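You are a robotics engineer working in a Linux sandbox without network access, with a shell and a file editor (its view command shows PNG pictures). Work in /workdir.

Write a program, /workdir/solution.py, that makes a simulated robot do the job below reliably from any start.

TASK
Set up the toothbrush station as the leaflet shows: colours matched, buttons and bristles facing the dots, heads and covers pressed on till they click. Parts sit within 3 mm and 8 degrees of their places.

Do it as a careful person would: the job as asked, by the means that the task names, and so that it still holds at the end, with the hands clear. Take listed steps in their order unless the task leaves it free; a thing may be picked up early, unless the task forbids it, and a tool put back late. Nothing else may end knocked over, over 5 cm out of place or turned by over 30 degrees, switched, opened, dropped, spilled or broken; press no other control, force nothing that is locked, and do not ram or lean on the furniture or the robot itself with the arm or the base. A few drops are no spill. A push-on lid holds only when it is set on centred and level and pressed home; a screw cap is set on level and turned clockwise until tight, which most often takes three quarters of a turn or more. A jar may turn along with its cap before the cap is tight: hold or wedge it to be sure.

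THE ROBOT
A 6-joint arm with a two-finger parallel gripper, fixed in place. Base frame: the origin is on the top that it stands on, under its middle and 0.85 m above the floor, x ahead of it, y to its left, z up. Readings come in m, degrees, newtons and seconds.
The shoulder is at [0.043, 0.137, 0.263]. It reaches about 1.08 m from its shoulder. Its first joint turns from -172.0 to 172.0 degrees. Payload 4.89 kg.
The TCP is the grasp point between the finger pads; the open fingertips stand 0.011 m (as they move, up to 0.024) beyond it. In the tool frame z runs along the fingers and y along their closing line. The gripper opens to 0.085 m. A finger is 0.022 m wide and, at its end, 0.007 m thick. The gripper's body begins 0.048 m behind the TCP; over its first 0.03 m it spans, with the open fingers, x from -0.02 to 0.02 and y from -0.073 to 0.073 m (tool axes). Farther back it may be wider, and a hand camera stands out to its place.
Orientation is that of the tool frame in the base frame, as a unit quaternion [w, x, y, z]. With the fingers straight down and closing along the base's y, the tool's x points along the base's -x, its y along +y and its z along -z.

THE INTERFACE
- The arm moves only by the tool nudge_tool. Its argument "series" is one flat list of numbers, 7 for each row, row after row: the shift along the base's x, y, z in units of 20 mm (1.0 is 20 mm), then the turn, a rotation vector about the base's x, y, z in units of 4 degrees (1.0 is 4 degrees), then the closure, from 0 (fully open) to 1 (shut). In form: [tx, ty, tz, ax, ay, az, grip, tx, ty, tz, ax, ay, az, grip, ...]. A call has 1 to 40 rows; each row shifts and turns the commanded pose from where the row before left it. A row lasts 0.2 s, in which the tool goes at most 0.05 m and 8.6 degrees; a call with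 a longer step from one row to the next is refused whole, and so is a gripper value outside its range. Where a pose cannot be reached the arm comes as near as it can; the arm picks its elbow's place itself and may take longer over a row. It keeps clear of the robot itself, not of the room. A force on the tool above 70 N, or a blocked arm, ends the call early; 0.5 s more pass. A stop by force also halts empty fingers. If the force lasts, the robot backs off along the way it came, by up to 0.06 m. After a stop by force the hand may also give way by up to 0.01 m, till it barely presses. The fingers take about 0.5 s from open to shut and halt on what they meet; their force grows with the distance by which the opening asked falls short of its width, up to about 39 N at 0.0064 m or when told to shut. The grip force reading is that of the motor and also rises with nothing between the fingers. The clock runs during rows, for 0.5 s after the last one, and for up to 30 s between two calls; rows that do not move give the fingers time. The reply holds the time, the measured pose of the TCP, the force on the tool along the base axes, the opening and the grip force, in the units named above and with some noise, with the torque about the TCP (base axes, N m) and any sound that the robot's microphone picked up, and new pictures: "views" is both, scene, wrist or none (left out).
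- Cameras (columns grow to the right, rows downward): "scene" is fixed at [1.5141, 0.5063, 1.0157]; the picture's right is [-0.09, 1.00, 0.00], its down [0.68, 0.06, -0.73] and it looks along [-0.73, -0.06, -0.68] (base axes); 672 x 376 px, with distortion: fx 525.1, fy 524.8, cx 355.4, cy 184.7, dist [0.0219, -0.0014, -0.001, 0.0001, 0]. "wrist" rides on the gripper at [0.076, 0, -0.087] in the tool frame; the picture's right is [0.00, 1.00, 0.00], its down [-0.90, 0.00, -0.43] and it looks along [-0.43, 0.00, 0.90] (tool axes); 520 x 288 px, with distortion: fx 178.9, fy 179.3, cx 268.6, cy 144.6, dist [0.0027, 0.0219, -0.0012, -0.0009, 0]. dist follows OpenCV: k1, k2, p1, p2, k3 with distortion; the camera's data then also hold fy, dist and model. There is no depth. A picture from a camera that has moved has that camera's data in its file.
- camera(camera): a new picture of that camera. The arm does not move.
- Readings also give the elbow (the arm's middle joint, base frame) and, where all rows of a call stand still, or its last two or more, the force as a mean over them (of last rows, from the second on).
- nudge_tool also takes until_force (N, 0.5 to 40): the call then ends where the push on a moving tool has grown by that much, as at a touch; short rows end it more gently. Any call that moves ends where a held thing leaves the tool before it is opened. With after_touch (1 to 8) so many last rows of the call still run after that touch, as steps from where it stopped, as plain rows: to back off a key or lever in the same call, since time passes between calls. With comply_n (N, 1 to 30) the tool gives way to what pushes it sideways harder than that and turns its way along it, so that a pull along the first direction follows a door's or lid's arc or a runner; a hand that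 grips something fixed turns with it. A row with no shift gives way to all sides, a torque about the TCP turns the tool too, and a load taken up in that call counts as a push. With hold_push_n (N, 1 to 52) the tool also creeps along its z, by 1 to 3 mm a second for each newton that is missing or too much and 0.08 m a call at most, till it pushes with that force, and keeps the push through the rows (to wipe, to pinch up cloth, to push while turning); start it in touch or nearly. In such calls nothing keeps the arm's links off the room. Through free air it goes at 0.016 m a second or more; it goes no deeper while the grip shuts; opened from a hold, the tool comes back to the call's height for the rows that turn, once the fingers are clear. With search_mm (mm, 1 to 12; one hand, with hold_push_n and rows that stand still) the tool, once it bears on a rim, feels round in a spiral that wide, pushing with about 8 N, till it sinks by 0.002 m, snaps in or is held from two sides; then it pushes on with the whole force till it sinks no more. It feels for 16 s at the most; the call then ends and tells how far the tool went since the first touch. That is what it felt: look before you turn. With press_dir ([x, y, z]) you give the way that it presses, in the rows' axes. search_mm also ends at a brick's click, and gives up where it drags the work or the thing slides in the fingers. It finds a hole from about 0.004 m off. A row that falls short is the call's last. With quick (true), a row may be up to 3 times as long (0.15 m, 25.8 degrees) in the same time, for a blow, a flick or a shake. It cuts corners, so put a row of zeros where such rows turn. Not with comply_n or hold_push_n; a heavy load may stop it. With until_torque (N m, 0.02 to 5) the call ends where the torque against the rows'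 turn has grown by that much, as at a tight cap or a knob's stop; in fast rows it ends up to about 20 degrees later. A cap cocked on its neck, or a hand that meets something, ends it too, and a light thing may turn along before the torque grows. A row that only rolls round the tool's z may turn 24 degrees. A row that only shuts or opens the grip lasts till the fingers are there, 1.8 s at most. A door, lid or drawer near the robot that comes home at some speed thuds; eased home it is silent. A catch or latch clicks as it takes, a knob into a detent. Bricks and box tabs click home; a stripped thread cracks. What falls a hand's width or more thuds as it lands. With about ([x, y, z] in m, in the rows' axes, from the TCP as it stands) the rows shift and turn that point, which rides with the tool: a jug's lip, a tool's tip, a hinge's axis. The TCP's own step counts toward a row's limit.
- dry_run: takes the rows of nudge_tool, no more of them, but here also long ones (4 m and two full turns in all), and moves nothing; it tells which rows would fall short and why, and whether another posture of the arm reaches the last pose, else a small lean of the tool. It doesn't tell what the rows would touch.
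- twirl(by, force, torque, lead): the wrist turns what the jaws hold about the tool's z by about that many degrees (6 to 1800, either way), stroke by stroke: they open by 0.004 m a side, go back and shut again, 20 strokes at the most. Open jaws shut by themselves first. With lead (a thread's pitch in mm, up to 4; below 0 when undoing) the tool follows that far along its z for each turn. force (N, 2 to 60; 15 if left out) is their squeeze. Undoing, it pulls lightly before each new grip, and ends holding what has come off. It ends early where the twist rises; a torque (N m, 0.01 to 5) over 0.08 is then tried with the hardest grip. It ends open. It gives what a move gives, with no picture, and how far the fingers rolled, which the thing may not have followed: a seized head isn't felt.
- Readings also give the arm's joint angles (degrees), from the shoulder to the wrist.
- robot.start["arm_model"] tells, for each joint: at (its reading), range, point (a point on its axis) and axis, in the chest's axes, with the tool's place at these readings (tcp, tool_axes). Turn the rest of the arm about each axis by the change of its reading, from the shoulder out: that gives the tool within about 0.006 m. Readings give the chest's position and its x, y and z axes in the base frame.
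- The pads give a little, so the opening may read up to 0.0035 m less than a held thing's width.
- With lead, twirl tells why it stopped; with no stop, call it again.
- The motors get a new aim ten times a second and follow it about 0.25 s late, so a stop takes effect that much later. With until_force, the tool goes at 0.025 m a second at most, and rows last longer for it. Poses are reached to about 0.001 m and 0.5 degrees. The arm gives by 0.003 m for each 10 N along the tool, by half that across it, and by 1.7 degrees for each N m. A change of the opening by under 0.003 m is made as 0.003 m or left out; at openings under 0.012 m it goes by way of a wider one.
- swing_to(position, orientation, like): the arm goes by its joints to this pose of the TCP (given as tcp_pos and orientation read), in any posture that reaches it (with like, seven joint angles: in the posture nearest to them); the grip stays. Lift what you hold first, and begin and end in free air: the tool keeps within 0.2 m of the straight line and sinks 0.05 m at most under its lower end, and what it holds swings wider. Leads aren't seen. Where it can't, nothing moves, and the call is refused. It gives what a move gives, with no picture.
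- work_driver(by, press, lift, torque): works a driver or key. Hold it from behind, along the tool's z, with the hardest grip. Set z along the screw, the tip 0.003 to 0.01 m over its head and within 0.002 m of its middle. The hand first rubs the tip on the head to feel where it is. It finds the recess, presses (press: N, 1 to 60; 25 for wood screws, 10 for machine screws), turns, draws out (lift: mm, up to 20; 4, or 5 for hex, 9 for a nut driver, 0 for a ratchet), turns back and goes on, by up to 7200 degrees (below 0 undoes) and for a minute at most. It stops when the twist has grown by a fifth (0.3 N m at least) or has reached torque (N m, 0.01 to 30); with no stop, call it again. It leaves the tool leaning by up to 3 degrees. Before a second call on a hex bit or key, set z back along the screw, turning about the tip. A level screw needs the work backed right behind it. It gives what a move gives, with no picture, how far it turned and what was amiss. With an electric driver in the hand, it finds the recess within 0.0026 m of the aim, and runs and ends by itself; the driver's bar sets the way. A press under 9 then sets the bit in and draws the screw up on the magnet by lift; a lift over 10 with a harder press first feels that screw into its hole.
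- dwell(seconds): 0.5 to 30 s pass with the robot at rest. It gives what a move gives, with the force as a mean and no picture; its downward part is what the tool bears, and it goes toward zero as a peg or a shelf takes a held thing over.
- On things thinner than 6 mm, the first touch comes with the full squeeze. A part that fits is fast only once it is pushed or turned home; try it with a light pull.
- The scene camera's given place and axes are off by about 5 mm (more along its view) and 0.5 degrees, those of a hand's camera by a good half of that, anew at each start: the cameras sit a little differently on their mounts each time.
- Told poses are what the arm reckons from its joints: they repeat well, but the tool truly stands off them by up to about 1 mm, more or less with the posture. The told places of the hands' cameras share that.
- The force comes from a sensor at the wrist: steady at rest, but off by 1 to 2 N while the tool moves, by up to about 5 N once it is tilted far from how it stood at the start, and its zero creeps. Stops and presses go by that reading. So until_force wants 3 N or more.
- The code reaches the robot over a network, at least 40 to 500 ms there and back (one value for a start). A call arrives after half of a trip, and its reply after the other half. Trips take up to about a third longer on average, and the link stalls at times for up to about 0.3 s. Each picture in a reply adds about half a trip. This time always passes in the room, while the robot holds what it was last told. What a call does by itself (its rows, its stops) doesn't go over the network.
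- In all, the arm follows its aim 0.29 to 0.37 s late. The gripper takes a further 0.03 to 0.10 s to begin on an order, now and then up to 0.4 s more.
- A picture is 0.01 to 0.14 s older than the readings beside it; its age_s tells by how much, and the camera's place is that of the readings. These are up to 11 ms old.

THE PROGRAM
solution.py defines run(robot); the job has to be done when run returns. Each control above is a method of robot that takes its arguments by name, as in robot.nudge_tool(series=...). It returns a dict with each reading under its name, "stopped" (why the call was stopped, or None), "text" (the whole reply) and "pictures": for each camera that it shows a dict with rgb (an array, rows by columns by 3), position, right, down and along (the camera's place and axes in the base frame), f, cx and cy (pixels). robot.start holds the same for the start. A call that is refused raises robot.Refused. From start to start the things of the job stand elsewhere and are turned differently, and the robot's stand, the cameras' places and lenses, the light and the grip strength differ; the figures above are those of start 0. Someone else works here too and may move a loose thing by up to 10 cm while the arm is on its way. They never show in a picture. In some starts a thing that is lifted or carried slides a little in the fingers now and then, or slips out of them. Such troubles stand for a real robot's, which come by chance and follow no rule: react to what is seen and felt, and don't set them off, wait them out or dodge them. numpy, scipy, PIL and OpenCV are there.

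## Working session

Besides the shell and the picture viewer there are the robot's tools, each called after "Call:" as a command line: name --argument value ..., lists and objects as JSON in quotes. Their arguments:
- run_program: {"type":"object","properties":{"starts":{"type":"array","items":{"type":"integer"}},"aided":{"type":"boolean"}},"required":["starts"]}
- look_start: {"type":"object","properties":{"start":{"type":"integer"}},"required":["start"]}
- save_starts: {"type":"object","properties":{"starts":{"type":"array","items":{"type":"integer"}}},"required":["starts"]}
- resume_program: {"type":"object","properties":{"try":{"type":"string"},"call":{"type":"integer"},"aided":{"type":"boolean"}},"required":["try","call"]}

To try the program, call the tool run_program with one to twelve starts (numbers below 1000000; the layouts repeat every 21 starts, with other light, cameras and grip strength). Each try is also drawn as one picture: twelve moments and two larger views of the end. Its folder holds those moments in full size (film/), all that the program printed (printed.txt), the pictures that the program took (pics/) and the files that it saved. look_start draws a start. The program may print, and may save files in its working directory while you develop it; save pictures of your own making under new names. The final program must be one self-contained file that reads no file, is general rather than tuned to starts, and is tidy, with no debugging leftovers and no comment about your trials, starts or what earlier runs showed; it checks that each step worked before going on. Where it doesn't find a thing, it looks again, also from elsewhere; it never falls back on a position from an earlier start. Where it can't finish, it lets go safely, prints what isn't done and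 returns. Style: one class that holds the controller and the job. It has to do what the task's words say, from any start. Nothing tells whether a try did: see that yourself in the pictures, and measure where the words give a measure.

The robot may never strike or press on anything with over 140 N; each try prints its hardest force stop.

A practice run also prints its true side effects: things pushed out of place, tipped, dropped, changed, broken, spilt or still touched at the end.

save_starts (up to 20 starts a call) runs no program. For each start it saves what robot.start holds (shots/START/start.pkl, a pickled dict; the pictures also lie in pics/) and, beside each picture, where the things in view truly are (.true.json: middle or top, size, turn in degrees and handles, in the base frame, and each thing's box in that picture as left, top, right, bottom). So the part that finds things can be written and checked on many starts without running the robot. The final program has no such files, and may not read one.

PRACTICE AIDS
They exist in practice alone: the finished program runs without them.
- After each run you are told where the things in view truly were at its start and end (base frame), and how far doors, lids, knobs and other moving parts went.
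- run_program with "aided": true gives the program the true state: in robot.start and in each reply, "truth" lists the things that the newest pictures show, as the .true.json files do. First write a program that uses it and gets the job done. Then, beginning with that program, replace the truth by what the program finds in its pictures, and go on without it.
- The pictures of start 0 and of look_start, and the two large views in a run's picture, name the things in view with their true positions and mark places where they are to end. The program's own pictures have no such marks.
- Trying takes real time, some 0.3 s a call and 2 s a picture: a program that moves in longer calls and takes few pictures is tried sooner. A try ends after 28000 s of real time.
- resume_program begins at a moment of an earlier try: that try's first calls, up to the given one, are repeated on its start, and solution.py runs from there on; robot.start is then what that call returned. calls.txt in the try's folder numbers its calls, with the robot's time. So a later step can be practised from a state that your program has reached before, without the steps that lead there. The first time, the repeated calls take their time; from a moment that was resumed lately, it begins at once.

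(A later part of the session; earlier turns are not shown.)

```bash
cd /workdir && wc -l src/*.py dev/*.py && cat src/00_head.py
```

```text
    96 src/00_head.py
   286 src/10_arm.py
    40 src/20_look.py
   293 src/30_vision.py
   174 src/35_find.py
   306 src/40_hands.py
   174 src/50_see.py
   106 src/60_job.py
    36 dev/base.py
    29 dev/cam.py
    32 dev/devtools.py
     9 dev/ed.py
    25 dev/foot_data.py
   132 dev/foot_dev.py
    19 dev/foot_dry.py
    33 dev/foot_p1.py
    27 dev/foot_show.py
    59 dev/off.py
    16 dev/show.py
    18 dev/truth.py
    43 dev/tune.py
  1953 total
"""Sets up the toothbrush station as its leaflet shows."""
from itertools import product
from types import SimpleNamespace

import cv2
import numpy as np
from scipy import ndimage
from scipy.spatial.transform import Rotation

UP = np.array([0.0, 0.0, 1.0])

# The dock and its deck plate, seen with the dots toward -y: wells and pins as (x, y, radius).
WELLS = {"blue handle": (-0.062, -0.0345, 0.014), "pink handle": (0.0, -0.0345, 0.014),
         "green handle": (0.062, -0.0345, 0.014), "cup": (-0.04, 0.0275, 0.026), "tube": (0.045, 0.0275, 0.015)}
PINS = [(-0.088, -0.004, 0.004), (0.088, -0.004, 0.004)]
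COLOURS = ("blue", "pink", "green")
ROUND = ("cup", "ring", "cover")
PRESSED = ("head", "cover")
COVERS = ("first cover", "second cover", "third cover")
ORDER = ("plate", "cup", "tube", *(f"{colour} {kind}" for kind in ("handle", "ring", "head") for colour in COLOURS), *COVERS)

# The stretch of worktop that is searched, from the middle of the leaflet's foot: left, front, right, back.
BENCH = (-0.45, -0.28, 0.54, 0.17)

# The leaflet's face from the middle of its foot, and the middle of the brown top view printed on it.
LEAFLET = np.eye(4)
LEAFLET[:3, :3] = Rotation.from_euler("x", 65, degrees=True).as_matrix()
LEAFLET_PANEL = (0.1045, 0.0425)

# Paints: hue (degrees) and least saturation in the plane of log R/G and log B/G, and the mix that shows their edges.
PAINTS = {"blue": (137, 0.8, (-0.6, -0.4, 1)), "pink": (29, 0.55, (0.8, -1, 0.2)), "green": (-147, 0.55, (-0.6, 1, -0.4)),
          "red": (-7, 0.7, (1, -0.5, -0.5)), "wood": (-68, 0.5, (0.7, 0.3, -1))}

# The room a thing takes: (from z, to z, half width, half depth or 0 if round, and x, y if off its middle).
# The rack is the tray of the handles, heads and rings; the other tray holds the rest.
BULK = {
    "dock": [(0, 0.034, 0.1, 0.0625)] + [(0.034, 0.047, r, 0, x, y) for x, y, r in PINS],
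    "leaflet": [(0, 0.002, 0.21, 0.001)],
    "rack": [(0, 0.006, 0.11, 0.1)] + [(0, 0.012, 0.002, 0.1, x, 0) for x in (-0.108, 0.108)]
            + [(0, 0.012, 0.11, 0.002, 0, y) for y in (-0.098, 0.098)]
            + [(0, 0.027, 0.018, 0, x, 0.06) for x in (-0.07, 0, 0.07)],
    "tray": [(0, 0.006, 0.15, 0.105), (0, 0.022, 0.019, 0, 0.108, -0.05)]
            + [(0, 0.012, 0.002, 0.105, x, 0) for x in (-0.148, 0.148)]
            + [(0, 0.012, 0.15, 0.002, 0, y) for y in (-0.103, 0.103)]
            + [(0, 0.018, 0.012, 0.06, x, -0.035) for x in (-0.122, 0.038)],
    "plate": [(0, 0.006, 0.1, 0.0625)],
    "cup": [(0, 0.04, 0.0265, 0), (0.04, 0.085, 0.0285, 0)],
    "tube": [(0, 0.055, 0.015, 0), (0.055, 0.09, 0.018, 0.011), (0.09, 0.125, 0.0215, 0.006)],
    "handle": [(0, 0.112, 0.0132, 0), (0.112, 0.139, 0.005, 0)],
    "ring": [(0, 0.008, 0.01, 0)],
    "head": [(0, 0.064, 0.007, 0)],
    "cover": [(0, 0.047, 0.013, 0)],
}

# Where parts are held: (height, width there, turns about the part's axis, pitches from that axis).
ANY_TURN = range(0, 360, 15)
GRIPS = {
    "cup": [(0.066, 0.055, ANY_TURN, (0, 20, 35, 45, 55))],
    "tube": [(0.098, 0.014, (0, 180), (0, 15)), (0.066, (0.034, 0.024, 0.026), ANY_TURN, (35, 45, 55, 65))],
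    "handle": [(0.102, 0.0245, ANY_TURN, (0, 15, 45, 55))],
    "ring": [(0.011, 0.02, ANY_TURN, (0, 15)), (0.004, 0.02, ANY_TURN, (45,))],
    "head": [(0.015, 0.0136, ANY_TURN, (0, 15, 45, 55))],
    "cover": [(0.032, 0.026, ANY_TURN, (0, 15, 30, 45, 55, 65))],
}

# Seats: the part that carries it, its height there, how far above that it starts to engage and is surely caught,
# and the most pitch of the hand.
SEATS = {"plate": ("dock", 0.034, 0.013, 0.005, 0), "cup": ("dock", 0.014, 0.026, 0.012, 60),
         "tube": ("dock", 0.014, 0.026, 0.012, 70), "handle": ("dock", 0.014, 0.026, 0.012, 60),
         "ring": ("handle", 0.112, 0.028, 0.005, 20), "head": ("handle", 0.12, 0.02, 0.016, 20),
         "cover": ("handle", 0.1445, 0.04, 0.014, 20)}

# Sideways offsets tried in turn when a part comes down on the rim of its seat.
FEELERS = [r * np.array([np.cos(a), np.sin(a), 0]) for r, n in ((0.0013, 5), (0.0026, 9)) for a in np.arange(n) * 4 * np.pi / n]


class Setback(Exception):
    """A step did not work out."""


class Station:
    def __init__(self, robot):
        self.robot = robot
        self.poses, self.fixtures, self.sounds = {}, {}, []
        self.done, self.clicked, self.lost, self.decoys, self.faith = [], set(), set(), [], {}
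        self.held = self.grasp = self.in_hand = None
        self.bench, self.mount, self.white, self.models = np.eye(4), np.eye(4), np.ones(3), {}
        self.read_arm()
        self.note(robot.start)
        self.aim, self.closure = self.tool, 0.0
        self.eye = np.linalg.inv(self.tool) @ self.view_of(robot.start["pictures"]["wrist"]).told

    @staticmethod
    def kind(name):
        return name.split()[-1]
```

```bash
cd /workdir && cat src/10_arm.py src/20_look.py
```

```text
    # ------------------------------------------------------------------ geometry

    @staticmethod
    def unit(v):
        v = np.asarray(v, float)
        return v / np.maximum(np.linalg.norm(v, axis=-1, keepdims=True), 1e-12)

    @staticmethod
    def pose(position=(0, 0, 0), rotation=np.eye(3)):
        """A 4x4 pose from a position and a rotation matrix."""
        T = np.eye(4)
        T[:3, :3], T[:3, 3] = rotation, position
        return T

    @staticmethod
    def spin(axis, degrees):
        return Rotation.from_rotvec(np.asarray(axis, float) * np.radians(degrees)).as_matrix()

    @staticmethod
    def moved(T, shift):
        T = T.copy()
        T[..., :3, 3] += shift
        return T

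    @staticmethod
    def apply(T, points):
        return np.asarray(points, float) @ T[:3, :3].T + T[:3, 3]

    @staticmethod
    def heading(T):
        return np.degrees(np.arctan2(T[1, 0], T[0, 0]))

    @staticmethod
    def bearing(v):
        return np.degrees(np.arctan2(v[1], v[0]))

    @staticmethod
    def tilt(T):
        return np.degrees(np.arccos(np.clip(T[2, 2], -1, 1)))

    @staticmethod
    def wrap(degrees):
        return (degrees + 180) % 360 - 180

    def upright(self, position, heading=0.0):
        return self.pose(position, self.spin(UP, heading))

    def hand(self, azimuth, lean=0.0, flip=False):
        """Tool rotation: fingers leaning toward the azimuth, camera behind them unless flipped."""
        R = self.spin(UP, azimuth) @ self.spin([0, 1, 0], 180 - lean)
        return R @ self.spin(UP, 180) if flip else R

    @staticmethod
    def tip(gap):
        """How far the fingertips stand beyond the TCP at an opening."""
        return np.sqrt(0.0572 ** 2 - (gap / 2 - 0.0055) ** 2) - 0.0326

    # ---------------------------------------------------------------- kinematics

    def read_arm(self):
        model = self.robot.start["arm_model"]
        point, axis = np.array(model["point"]), np.array(model["axis"])
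        across = lambda v: np.linalg.norm(v - axis[1] * (v @ axis[1]))
        self.hub = point[0] + np.round(self.robot.start["chest position"], 3)
        self.upper, self.fore = across(point[3] - point[1]), across(point[4] - point[3])
        self.side = (point[5] - point[0]) @ axis[1]
        self.neck = abs((point[6] - point[5]) @ axis[5])
        self.shank = (np.array(model["tcp"]) - point[5]) @ axis[6]
        self.limits = np.delete(np.array(model["range"]), 2, axis=0) + [3, -3]
        self.limits[[1, 2, 4]] = (-26, 120), (12, 158.3), (22, 135)
        self.fixtures["stand"] = [(self.pose(self.hub * [1, 1, 0]), np.array([0.19, 0.19, 0.06]), True)]

    def solve(self, T):
        """Joint angles (elbow up) of a stack of tool poses; NaN where out of range or folded up too far."""
        z = T[..., :3, 2]
        wrist = T[..., :3, 3] - self.shank * z - self.hub
        with np.errstate(invalid="ignore"):
            pan = np.arctan2(wrist[..., 1], wrist[..., 0]) - np.arcsin(
                self.side / np.hypot(wrist[..., 0], wrist[..., 1]))
            out = np.stack([np.cos(pan), np.sin(pan), 0 * pan], -1)
            left = np.cross(UP, out)
            neck = self.unit(np.cross(z, left))
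            end = wrist - self.neck * neck
            r, h = (end * out).sum(-1), end[..., 2]
            elbow = np.arccos((r * r + h * h - self.upper ** 2 - self.fore ** 2) / (2 * self.upper * self.fore))
            lift = np.arctan2(r, h) - np.arctan2(self.fore * np.sin(elbow), self.upper + self.fore * np.cos(elbow))
            pitch = np.arctan2(-neck[..., 2], (neck * out).sum(-1))
            roll = np.arctan2((T[..., :3, 1] * neck).sum(-1), -(T[..., :3, 0] * neck).sum(-1))
            q = np.degrees(np.stack([pan, lift, elbow, lift + elbow - pitch,
                                     np.arccos((z * left).sum(-1)), roll], -1))
            q[~((q >= self.limits[:, 0]) & (q <= self.limits[:, 1])).all(-1) | (q[..., 1] + q[..., 2] > 203)] = np.nan
        return q

    def forward(self, q):
        """Tool poses of a stack of joint angles, and the balls that fill the arm's links."""
        pan, lift, elbow, bend, yaw, roll = np.radians(q).T[..., None]
        out = np.hstack([np.cos(pan), np.sin(pan), 0 * pan])
        left = np.cross(UP, out)
        ray = lambda angle: np.sin(angle) * out + np.cos(angle) * UP
        joint = self.hub + self.upper * ray(lift)
        end = joint + self.fore * ray(lift + elbow)
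        neck = ray(lift + elbow - bend + np.pi / 2)
        z = np.cos(yaw) * left + np.sin(yaw) * np.cross(left, neck)
        x = -np.cos(roll) * neck - np.sin(roll) * np.cross(z, neck)
        wrist = end + self.side * left + self.neck * neck
        T = np.tile(np.eye(4), (len(q), 1, 1))
        T[:, :3] = np.stack([x, np.cross(z, x), z, wrist + self.shank * z], -1)
        links = [(self.hub + self.side * left, joint + self.side * left, 0.06, 8),
                 (joint + self.side * left, joint, 0.065, 3), (joint, end, 0.047, 10),
                 (end - 0.025 * left, end + self.side * left, 0.044, 5),
                 (end + self.side * left - 0.025 * neck, wrist, 0.044, 4)]
        balls = [np.linspace(a, b, n, axis=1) for a, b, _, n in links]
        return T, np.concatenate(balls, 1), np.concatenate([[r] * n for _, _, r, n in links])

    # ----------------------------------------------------------------- clearance

    def hand_balls(self, gap):
        """Balls (x, y, z, radius in the tool frame) that fill the gripper and its camera."""
        y, z = gap / 2, self.tip(gap)
        hinge = np.array([0, y + 0.024, z - 0.051, 0.012])
        crank = np.array([0, 0.056 + 0.07 * gap, -0.066 - 0.26 * gap, 0.012])
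        finger = [[x, y + 0.0035, z - d, 0.0037] for x in (-0.0078, 0, 0.0078) for d in (0.0035, 0.012, 0.021, 0.03)]
        finger += [[0, y + 0.0075, z - d, 0.0068] for d in (0.012, 0.022, 0.032)]
        finger += [[x, y + 0.011, z - 0.046, 0.0115] for x in (-0.007, 0.007)]
        finger += [[x, y / 2 + 0.011, z / 2 - 0.06, 0.0105] for x in (-0.01, 0.01)]
        finger += list(np.linspace(hinge, crank, 4)) + [[0, 0.012, -0.072, 0.024], [0, 0.03, -0.088, 0.02]]
        body = [[0, 0, -d, 0.042] for d in (0.115, 0.145, 0.175, 0.205, 0.235, 0.265)]
        body += [[0.083, 0, -0.102, 0.026], [0.05, 0, -0.115, 0.016], [-0.043, 0, -0.105, 0.028]]
        return np.vstack([finger, np.array(finger) * [1, -1, 1, 1], body])

    def solids(self, skip=()):
        """What the hand must miss: (pose, half sizes, is round) of the fixtures and of the known parts."""
        found = [solid for name, group in self.fixtures.items() if name not in skip for solid in group]
        for name, T in self.poses.items():
            if name not in skip and name != self.held and name not in self.lost:
                found += [(T @ self.pose([*(at or (0, 0)), (low + high) / 2]), np.array([x, y or x, (high - low) / 2]), not y)
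                          for low, high, x, y, *at in BULK[self.kind(name)]]
        return found

    def distance(self, points, skip=()):
        """Distance from points to the nearest solid or the worktop."""
        flat = points.reshape(-1, 3)
        best = flat[:, 2].copy()
        for T, half, is_round in self.solids(skip):
            near = np.flatnonzero(np.abs(flat - T[:3, 3]).max(1) < np.linalg.norm(half) + 0.11)
            d = np.abs((flat[near] - T[:3, 3]) @ T[:3, :3])
            d = np.stack([np.hypot(d[:, 0], d[:, 1]), d[:, 2]], 1) - half[1:] if is_round else d - half
            best[near] = np.minimum(best[near], np.linalg.norm(np.maximum(d, 0), axis=1) + np.minimum(d.max(1), 0))
        return best.reshape(points.shape[:-1])

    def clearance(self, q, gap, skip=(), load=None):
        """Free space round each ball of the hand, a load and the arm, at each set of joint angles."""
        balls = self.hand_balls(gap) if load is None else np.vstack([self.hand_balls(gap), load])
        good = ~np.isnan(q).any(1)
        T, links, radii = self.forward(q[good])
        points = np.einsum("nij,kj->nki", T[:, :3, :3], balls[:, :3]) + T[:, None, :3, 3]
        free = np.full((len(q), len(balls) + len(radii)), -1.0)
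        free[good] = self.distance(np.concatenate([points, links], 1), skip) - np.r_[balls[:, 3], radii + 0.008]
        shoulder = np.linalg.norm(points - links[:, :1], axis=2) - balls[:, 3] - 0.08
        free[good, :len(balls)] = np.minimum(free[good, :len(balls)], shoulder)
        return free

    def load(self):
        """Balls that fill the held part, in the tool frame."""
        if self.held is None:
            return None
        balls = []
        for low, high, x, y in BULK[self.kind(self.held)]:
            r = max(min(x, y or x, (high - low) / 2), 0.006)
            span = lambda a, b: np.linspace(a + r, b - r, max(1, int(np.ceil((b - a) / (1.6 * r)))))
            places = [(i, j) for i in span(-x, x) for j in span(-y, y)] if y else [(0, 0)]
            balls += [[i, j, k, r if y else x] for i, j in places for k in span(low, high)]
        balls = np.array(balls)
        return np.c_[self.apply(self.in_hand, balls[:, :3]), balls[:, 3]]

    # -------------------------------------------------------------------- motion

    def note(self, reply):
        self.reading = reply
        w, x, y, z = reply["orientation"]
        self.tool = self.pose(reply["tcp_pos"], Rotation.from_quat([x, y, z, w]).as_matrix())
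        self.gap = reply["finger_gap"]
        self.sounds += [line for line in reply["text"].splitlines() if line.startswith("heard")]
        return reply

    def follow(self, path, **options):
        """Command a list of tool poses, one row each; returns why the arm stopped early, or None."""
        path = [T for a, b in zip([self.aim] + path, path) for T in self.segment(a, b, 0.045, 8.2)]
        for first in range(0, len(path), 40):
            rows = []
            for T in path[first:first + 40]:
                turn = Rotation.from_matrix(T[:3, :3] @ self.aim[:3, :3].T).as_rotvec(degrees=True)
                rows += [*((T[:3, 3] - self.aim[:3, 3]) / 0.02), *(turn / 4), self.closure]
                self.aim = T
            reply = self.note(self.robot.nudge_tool(series=[round(float(v), 5) for v in rows], **options))
            stopped = reply["stopped"] or ("out of reach" if "out of reach" in reply["text"] else None)
            if stopped or "hold_push_n" in options:
                self.aim = self.pose(self.tool[:3, 3], self.aim[:3, :3] if self.angle_to(self.aim) < 2 else self.tool[:3, :3])
                return stopped
        return None

    def angle_to(self, T):
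        return Rotation.from_matrix(T[:3, :3] @ self.tool[:3, :3].T).magnitude() * 180 / np.pi

    def segment(self, start, goal, step, degrees=6):
        """Poses along a straight line, at most a step apart."""
        turn = Rotation.from_matrix(goal[:3, :3] @ start[:3, :3].T).as_rotvec()
        shift = goal[:3, 3] - start[:3, 3]
        n = max(1, int(np.ceil(max(np.linalg.norm(shift) / step, np.degrees(np.linalg.norm(turn)) / degrees) - 1e-6)))
        return [self.pose(start[:3, 3] + shift * k / n, Rotation.from_rotvec(turn * k / n).as_matrix() @ start[:3, :3])
                for k in range(1, n + 1)]

    def glide(self, goal, step=0.015, rest=0, **options):
        """Go straight to a pose and rest there for some rows."""
        return self.follow(self.segment(self.aim, goal, step) + [goal] * rest, **options)

    def shift(self, by, step=0.015, rest=0, **options):
        return self.glide(self.moved(self.aim, by), step, rest, **options)

    def settle(self, goal, out=UP):
        """Come to rest exactly on a nearby pose: the arm follows a short last step best."""
        for _ in range(2):
            self.follow(self.segment(self.aim, self.moved(goal, 0.005 * out), 0.01) + [goal] * 5)
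            self.aim = self.tool
            if np.linalg.norm(self.tool[:3, 3] - goal[:3, 3]) < 0.0005 and self.angle_to(goal) < 0.5:
                break

    def set_gap(self, gap):
        self.closure = float(np.clip(1 - gap / 0.085, 0, 1))
        self.follow([self.aim] * 2)

    def joints(self):
        return np.delete(np.array(self.reading["joint angles"], float), 2)

    def sweep(self, a, b, step=0.03, degrees=7.5):
        """Joint angles from a to b, so close that the tool makes at most one step between them."""
        T = self.forward(np.linspace(a, b, 13))[0]
        turns = Rotation.from_matrix(T[1:, :3, :3] @ T[:-1, :3, :3].transpose(0, 2, 1)).magnitude()
        pace = max(np.linalg.norm(np.diff(T[:, :3, 3], axis=0), axis=1).max() / step,
                   np.degrees(turns.max()) / degrees, np.abs(b - a).max() / 12 / 9)
        return np.linspace(a, b, int(np.ceil(12 * pace)) + 1)

    def route(self, goal):
        """Joint angles of the corners of a clear way to a tool pose, or None."""
        here, there, load = self.joints(), self.solve(goal[None])[0], self.load()
        if np.isnan(there).any():
            return None
        room = lambda q: self.clearance(q, self.gap, load=load).min(1)
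        ends = room(np.array([here, there]))

        def clear(a, b):
            q = self.sweep(a, b, 0.012, 4)
            tool = self.forward(q)[0][:, :3, 3]
            need = np.full(len(q), 0.018)
            for T, start in zip((self.tool, goal), ends):
                need = np.minimum(need, start - 0.002 + 0.15 * np.linalg.norm(tool - T[:3, 3], axis=1))
            return (room(q) >= need).all()

        def escapes(q, T):
            inward = self.unit((self.hub - T[:3, 3]) * [1, 1, 0])
            front = -self.bench[:3, 1]
            shifts = [UP * h + side for h in (0.03, 0.07, 0.12, 0.18, 0.25)
                      for side in (0, inward * h * 0.4, inward * h * 0.9, front * h * 0.5)]
            ways = self.solve(np.array([self.moved(T, s) for s in shifts + [-T[:3, 2] * d for d in (0.05, 0.12)]]))
            return [q] + [w for w in ways if not np.isnan(w).any() and abs(w[5] - q[5]) < 60 and clear(q, w)]

        if clear(here, there):
            return [here, there]
        ways = [[here, a, b, there] for a in escapes(here, self.tool) for b in escapes(there, goal)]
        ways.sort(key=lambda way: np.linalg.norm(np.diff(self.forward(np.array(way))[0][:, :3, 3], axis=0), axis=1).sum())
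        return next((way for way in ways if clear(way[1], way[2])), None)

    def travel(self, goal, rest=2):
        """Go to a tool pose by a clear way; False if there is none."""
        way = self.route(goal)
        if way is None:
            return False
        path = []
        for a, b in zip(way, way[1:]):
            if np.abs(b - a).max() > 0.01:
                leg = list(self.forward(self.sweep(a, b))[0][1:])
                path += leg + leg[-1:]
        stopped = self.follow(path[:-1] + [goal] * (1 + rest))
        if stopped:
            raise Setback("the arm was stopped on its way: " + stopped)
        return True

    # ------------------------------------------------------------------ pictures

    def snap(self):
        """A picture of the hand's camera, with what the hand was doing."""
        picture = self.robot.camera(camera="wrist")["pictures"]["wrist"]
        return self.view_of(picture)

    def view_of(self, picture):
        told = self.pose(picture["position"], Rotation.from_matrix(
            np.array([picture["right"], picture["down"], picture["along"]]).T).as_matrix())
        return SimpleNamespace(rgb=picture["rgb"], told=told, tool=self.tool, gap=self.gap, load=self.load(), maps={},
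                               focal=np.array([picture["f"], picture["fy"]]), dist=picture["dist"],
                               centre=np.array([picture["cx"], picture["cy"]]))

    def look(self, target, count=2, spot=(0.02, 0, 0.06), skip=(), seen=(), leans=(0, 15, 30, 45, 60), prefer=None):
        """Pictures of a point from clear places on different sides; spot is where it lies in the tool frame."""
        eye = self.eye
        hands = np.array([self.hand(self.heading(self.bench) + azimuth, lean, flip) for azimuth in range(0, 360, 15)
                          for lean in leans for flip in (False, True) if lean or not flip])
        scales = np.repeat([1, 1.25, 1.6, 2.1], len(hands))
        T = np.array([self.pose(target - R @ (eye[:3, 3] + k * (spot - eye[:3, 3])), R)
                      for R, k in zip(np.tile(hands, (4, 1, 1)), scales)])
        q = self.solve(T)
        eyes = (T @ eye)[:, :3, 3]
        sight = self.distance(np.linspace(target, eyes, 16, axis=1)[:, 1:], skip).min(1)
        usable = (self.clearance(q, self.gap, load=self.load()).min(1) > 0.014) & (eyes[:, 2] > target[2] + 0.03)
        rays = self.unit(eyes - target)
        base = 2 * (scales - 1) + (1 + T[:, 2, 2]) + 3 * (sight < 0.004) + (0 if prefer is None else prefer(rays))
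        views = []
        while len(views) < count and usable.any():
            cost = base + np.abs(q - self.joints()).max(1) / 150
            for view in [*seen, *views]:
                apart = np.degrees(np.arccos(np.clip(rays @ self.unit(view.told[:3, 3] - target), -1, 1)))
                cost = cost + np.clip(42 - apart, 0, None) / 12
            best = np.argmin(np.where(usable, cost, np.inf))
            usable[best] = False
            if self.travel(T[best], rest=4):
                views.append(self.snap())
        return views
```

```bash
cd /workdir && cat src/40_hands.py
```

```text
    # ------------------------------------------------------------ planning a hold

    def grasps(self, name):
        """Ways to hold a part as it stands or lies: the tool's pose in the part's frame, and what goes with it."""
        T, kind, found = self.poses[name], self.kind(name), []

        def add(point, width, R, depth, cost, style, play=0.014):
            found.append(SimpleNamespace(pose=self.pose(point + R[:, 2] * (depth - self.tip(width)), R), width=width,
                                         opening=min(width + play, 0.085), cost=cost + 150 * (0.0095 - depth),
                                         pitch=180 - self.tilt(R), style=(point[2], depth, *style)))

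        if kind == "plate":
            for (left, right), side in product((("cup", "tube"), ("blue handle", "pink handle")), (90, -90)):
                (a, y, ra), (b, _, rb) = WELLS[left], WELLS[right]
                add(np.array([(a + ra + b - rb) / 2, y, 0.006]), b - rb - a - ra, self.hand(side), 0.0055,
                    left != "cup", (left, side), 0.014)
            return found
        lying, depths = 30 < self.tilt(T) < 150, (0.0095, 0.005, 0.001, -0.003)
        for height, width, turns, pitches in GRIPS[kind]:
            if lying:
                turns = self.bearing(T[2, :3]) + np.array([0, 180, 15, -15, 165, 195])
            if self.tilt(T) > 30:
                pitches = (28, 36, 45, 55, 65, 90, 115, 125, 135, 144, 152)
            for turn, pitch, flip in product(turns, pitches, (False, True)):
                R = self.hand(turn, pitch, flip)
                cost = pitch / 30 if pitch <= 20 else 2 + abs(pitch - 45) / 30
                for depth in depths if pitch > 20 else depths[:1] * (pitch > 0 or not flip):
                    add(np.array([0, 0, height]), round(np.linalg.norm(R[:, 1] * width), 3), R, depth, cost + 8 * abs(T[2, :3] @ R[:, 1]), (pitch, flip))
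        if lying and kind == "cover":
            for side, lean, flip, depth in product((90, -90), (20, 35, 45, 55, 62), (False, True), depths):
                R = T[:3, :3].T @ self.hand(self.bearing(T[:3, 2]) + side, lean, flip)
                add(np.array([0, 0, 0.0235]), 0.047, R, depth, 6, (side, lean, flip))
        return found

    def rate(self, tools, grasps, skip):
        """What it costs to work at tool poses, leaving upward or back along the fingers; infinite if it can't be."""
        steps = (0.025, 0.06)
        q = self.solve(np.array([tools] + [self.moved(tools, d * UP) for d in steps]
                                + [tools @ self.pose([0, 0, -d]) for d in steps]))
        openings = np.array([grasp.opening for grasp in grasps])
        cost = np.full((2, len(grasps)), np.inf)
        for opening in set(openings):
            these = (openings == opening) & (np.ptp(q[:3, :, 5], axis=0) < 60)
            if these.any():
                room = self.clearance(q[:, these].reshape(-1, 6), opening, skip).reshape(len(q), these.sum(), -1)
                room = np.array([room[:3].min(0), room[[0, 3, 4]].min(0)])
                least = room.min(2)
                tight = np.sqrt(np.exp(-np.maximum(room, 0) / 0.005).sum(2)) + 2500 * np.clip(0.001 - least, 0, None)
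                cost[:, these] = np.where(least > -0.0025, 2 * tight + np.abs(q[0, these, 5]) / 200
                                          + np.clip(35 - q[0, these, 2], 0, None) / 20, np.inf)
        return cost

    def way_out(self, tool, grasp, skip):
        """The direction in which the open hand best leaves a part, and comes to it."""
        upward, backward = self.rate(tool[None], [grasp], skip)[:, 0]
        return UP if upward < backward else -tool[:3, 2]

    def plan(self, name, ends, free_turn=True):
        """Grasps with the part's end pose, best first. ends(grasp) lists the poses in which a grasp may leave it."""
        T, skip = self.poses[name], self.pierced(name)
        grasps = [grasp for grasp in self.grasps(name) if len(ends(grasp))]
        if not grasps:
            return []
        costs = self.rate(T @ np.array([g.pose for g in grasps]), grasps, skip).min(0) + [g.cost for g in grasps]
        options, styles = [], set()
        for k in np.argsort(costs)[:np.isfinite(costs).sum()]:
            if not (free_turn and grasps[k].style in styles):
                styles.add(grasps[k].style)
                options += [(costs[k] + np.linalg.norm((end - T)[:3, :3]) / 5, grasps[k], end) for end in ends(grasps[k])]
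        if not options:
            return []
        costs, grasps, ends = zip(*options)
        tools = np.array([end @ g.pose for g, end in zip(grasps, ends)])
        costs = costs + self.rate(tools, grasps, (name, *skip)).min(0)
        return [(grasps[k], ends[k]) for k in np.argsort(costs)[:np.isfinite(costs).sum()]]

    @staticmethod
    def pierced(name):
        """The things into whose holes the fingers go to hold a part."""
        return ("plate", "dock") if name == "plate" else ()

    def turned(self, T):
        """A pose with every turn about its own axis."""
        return T @ np.array([self.upright([0, 0, 0], turn) for turn in ANY_TURN])

    def plan_fitting(self, name, any_turn):
        kind, seat = self.kind(name), self.seat(name)
        seats = self.turned(seat) if any_turn else [seat]
        return self.plan(name, lambda grasp: seats if grasp.pitch < SEATS[kind][4] + 1 else [], any_turn)

    def plan_standing(self, name, spot):
        stands = self.turned(self.pose(spot))
        return self.plan(name, lambda grasp: stands if grasp.pitch < 70 else [])

    def plan_laying(self, name, spot):
        """Lay a part down with its top toward the arm, from where it is easily stood up."""
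        T, kind = self.poses[name], self.kind(name)

        def ends(grasp):
            closing = T[:3, :3] @ grasp.pose[:3, 1]
            R = T[:3, :3] if self.tilt(T) < 150 else self.spin(closing, 90) @ T[:3, :3]
            if (R @ grasp.pose[:3, 2])[2] > 0:
                R = self.spin(closing, 180) @ R
            turns = self.bearing(-spot) - self.bearing(R[:, 2]) + np.arange(-30, 106, 15)
            return [self.pose(spot + BULK[kind][-1][2] * UP, self.spin(UP, turn) @ R)
                    @ self.pose([0, 0, -BULK[kind][-1][1] / 2]) for turn in turns]

        return self.plan(name, ends)

    def free_spots(self, name):
        """Places on the worktop or a tray, in easy reach, with most room round them."""
        u, v = np.meshgrid(np.arange(-0.26, 0.3, 0.01), np.arange(-0.19, -0.035, 0.01))
        spots = self.apply(self.bench, np.c_[u.ravel(), v.ravel(), 0 * u.ravel()])
        spots[:, 2] = self.floor(spots)
        height = np.array([0.03, 0.06, 0.1])
        room = (self.distance(spots + height[:, None, None] * UP, (name,)) / np.sqrt(height[:, None] / 0.1)).min(0)
        around = np.concatenate([r * self.turned(np.eye(4))[::2, :3, 0] for r in (0.008, 0.015, 0.022, 0.029)])
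        flat = (self.distance(spots + 0.004 * UP + around[:, None], (name,)) > 0.003).all(0)
        room = np.where(flat, room - 0.05 * np.abs(np.hypot(*spots[:, :2].T) - 0.8), -1)
        chosen = []
        while len(chosen) < 4 and room.max() > 0:
            chosen.append(spots[room.argmax()])
            room[np.linalg.norm(spots - chosen[-1], axis=1) < 0.05] = -1
        return chosen

    def floor(self, points):
        """Height of the worktop or the tray under points."""
        height = np.zeros(np.shape(points)[:-1])
        for name in {"rack", "tray"} & set(self.poses):
            _, top, *half = BULK[name][0]
            height[(np.abs(self.apply(np.linalg.inv(self.poses[name]), points)[..., :2]) < half).all(-1)] = top
        return height

    def carrier(self, name):
        kind = SEATS[self.kind(name)][0]
        if kind == "dock":
            return kind
        return (COLOURS[COVERS.index(name)] if name in COVERS else name.split()[0]) + " " + kind

    def seat(self, name):
        """The pose in which a part belongs. A head's turn is midway between its handle's and the dock's."""
        x, y, _ = WELLS.get(name, (0, 0, 0))
        T, dock = self.poses[self.carrier(name)], self.poses["dock"]
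        return T @ self.upright([x, y, SEATS[self.kind(name)][1]], self.wrap(self.heading(dock) - self.heading(T)) / 2)

    # ------------------------------------------------------------ taking and setting down

    def take(self, name, grasp, views):
        """Pick a part up, after a last look at it from just above."""
        T, self.grasp = self.poses[name], grasp
        out = self.way_out(T @ grasp.pose, grasp, self.pierced(name))
        self.set_gap(grasp.opening)
        if not self.travel(self.moved(T @ grasp.pose, 0.06 * out), rest=4):
            raise Setback("no clear way to the " + name)
        last = self.snap()
        if self.gone(name, last) or not self.examine(name, views + [last]):
            raise Setback("the " + name + " is no longer where it was")
        T = self.carried(T, self.poses[name], name)
        goal = T @ grasp.pose
        self.settle(self.moved(goal, 0.035 * out), out)
        if self.glide(goal, 0.005, rest=2, until_force=6):
            raise Setback("the hand met something on its way to the " + name)
        self.grip(name)
        if not -(0.02 if name == "tube" else 0.007) < self.gap - grasp.width < 0.007 or self.gap < 0.003:
            raise Setback("the " + name + " is not in the hand")
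        self.held, self.in_hand = name, np.linalg.inv(self.tool) @ T
        self.in_hand[1, 3] = np.linalg.inv(grasp.pose)[1, 3]
        grasp.gap, grasp.source = self.gap, T
        if self.shift(0.03 * UP, 0.005) or self.shift(0.025 * UP, 0.01, rest=4):
            raise Setback("the " + name + " did not come up")
        self.check_load()

    def grip(self, name):
        """Shut the fingers; on the soft tube only until they hold it."""
        if name != "tube":
            return self.set_gap(0)
        for gap in np.arange(self.gap - 0.0064, 0, -0.0032):
            self.set_gap(gap)
            if self.reading["finger_force"] > 11.5:
                break

    def holding(self):
        return self.gap > self.grasp.gap - 0.005 and self.reading["finger_force"] > 5

    def check_load(self):
        """See that the part is still in the hand and how it sits there now. Gives the picture."""
        name, view = self.held, self.snap()
        if not self.holding():
            raise Setback("the " + name + " slipped out")
        leeway = (0.004, 0.004, 0.0003, 1, 2, 5) if name == "plate" else (0.001, 0.0003, 0.0005, 0.5, 1.5, 10 if name == "tube" else 2)
        fit = self.refine(name, self.tool @ self.in_hand, [view], leeway, self.tool[:3, :3], 0.008 if name == "plate" else 0.004)
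        self.trace("load", name, fit, view)
        if name in ("plate", "tube") and fit.share > 0.35:
            self.in_hand = np.linalg.inv(self.tool) @ fit.pose
        return view

    def carried(self, before, after, name):
        """A newly measured pose, turned about its own axis like the earlier one if the part is round."""
        if self.kind(name) not in ROUND:
            return after
        return after @ self.pose(rotation=self.spin(UP, self.heading(np.linalg.inv(after) @ before)))

    def tool_for(self, T):
        """The tool pose that brings the held part to a pose."""
        return T @ np.linalg.inv(self.in_hand)

    def rise_over(self, T):
        """How far the held part stands above a pose."""
        return (self.tool @ self.in_hand)[2, 3] - T[2, 3]

    def hover(self, T, height):
        """Carry the held part to a height above a pose and check it there. Gives the picture."""
        if not self.travel(self.moved(self.tool_for(T), height * UP), rest=4):
            raise Setback("no clear way for the " + self.held)
        return self.check_load()

    def lower(self, T, height):
        """Lower the held part from a height onto a pose until it touches; gives how far above the pose that was."""
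        self.settle(self.moved(self.tool_for(T), height * UP))
        return self.touch(T)

    def touch(self, T):
        touched = self.glide(self.moved(self.tool_for(T), -0.012 * UP), 0.004, until_force=4)
        if not self.holding():
            raise Setback("the " + self.held + " slipped out")
        return self.rise_over(T) if touched else -np.inf

    def feel_in(self, T, lead, caught):
        """Lower the held part into a seat, trying beside it while it lands on the rim; True once it is caught."""
        rise = self.lower(T, lead + 0.004)
        for offset in FEELERS:
            self.trace("touch", self.held, rise)
            if not caught < rise < lead + 0.008:
                break
            self.shift(0.0035 * UP)
            self.glide(self.moved(self.tool_for(T), offset + (rise + 0.0035) * UP), rest=2)
            rise = self.touch(self.moved(T, offset))
        return -np.inf < rise < caught

    def push(self, force):
        """Press straight down; True if something clicked."""
        self.follow([self.aim] * 10, hold_push_n=force, press_dir=[0, 0, -1])
        return any("snap" in sound or "click" in sound for sound in self.sounds)

    def insert(self, name, turn):
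        """Bring the held part onto its seat, turned so on it, press it on if it is one that clicks, and let go."""
        kind = self.kind(name)
        carrier, _, lead, caught, _ = SEATS[kind]
        for attempt in range(3):
            if attempt or name == "plate":
                self.recheck(name)
            view = self.hover(self.seat(name) @ turn, lead + 0.02)
            if name != "plate" and self.gone("plate", view):
                continue
            if name != "plate" and carrier == "dock":
                self.examine("plate", [view])
            end = self.seat(name) @ turn
            self.sounds.clear()
            if self.feel_in(end, lead, caught):
                if kind in PRESSED and any(self.push(force) for force in (24, 38, 52)):
                    self.clicked.add(name)
                return self.release(end)
            self.shift((lead + 0.02 - self.rise_over(end)) * UP, 0.005)
        raise Setback("the " + name + " does not go into its place")

    def press_top(self, name):
        """Press a loosely set part home with the tips of the shut fingers."""
        top = self.apply(self.seat(name), [0, 0, BULK[self.kind(name)][-1][1] + self.tip(0)])
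        self.set_gap(0)
        for azimuth in (90, -90, 0, 180):
            tool = self.pose(top + 0.03 * UP, self.hand(self.heading(self.poses["dock"]) + azimuth))
            if self.travel(tool):
                self.sounds.clear()
                if self.shift(-0.035 * UP, 0.004, until_force=5) and any(self.push(force) for force in (30, 52)):
                    self.clicked.add(name)
                self.glide(tool, 0.005)
                return
        raise Setback("no clear way to the " + name)

    def set_down(self, T):
        self.hover(T, 0.04)
        self.lower(T, 0.015)
        self.release(T)

    def park(self):
        """Set the held part down at a free spot, or else where it came from."""
        name, ends = self.held, [self.grasp.source]
        if name != "plate" and self.grasp.pitch < 70:
            ends = [end for spot in self.free_spots(name) for end in self.turned(self.pose(spot))] + ends
        costs = self.rate(self.tool_for(np.array(ends)), [self.grasp] * len(ends), (name,)).min(0)
        costs[-1] = min(costs[-1] + 10, 1e6)
        self.set_down(ends[np.argmin(costs)])

    def release(self, T):
        """Open the fingers a little over a pose and draw them back."""
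        name, self.held = self.held, None
        here = self.tool @ self.in_hand
        self.poses[name] = self.moved(T, (here[:3, 3] - T[:3, 3]) * [1, 1, 0])
        self.set_gap(self.grasp.opening)
        out = self.way_out(self.tool, self.grasp, self.pierced(name))
        self.shift(0.02 * out, 0.005)
        self.shift(0.04 * out, 0.012)

    def trace(self, *what):
        pass
```

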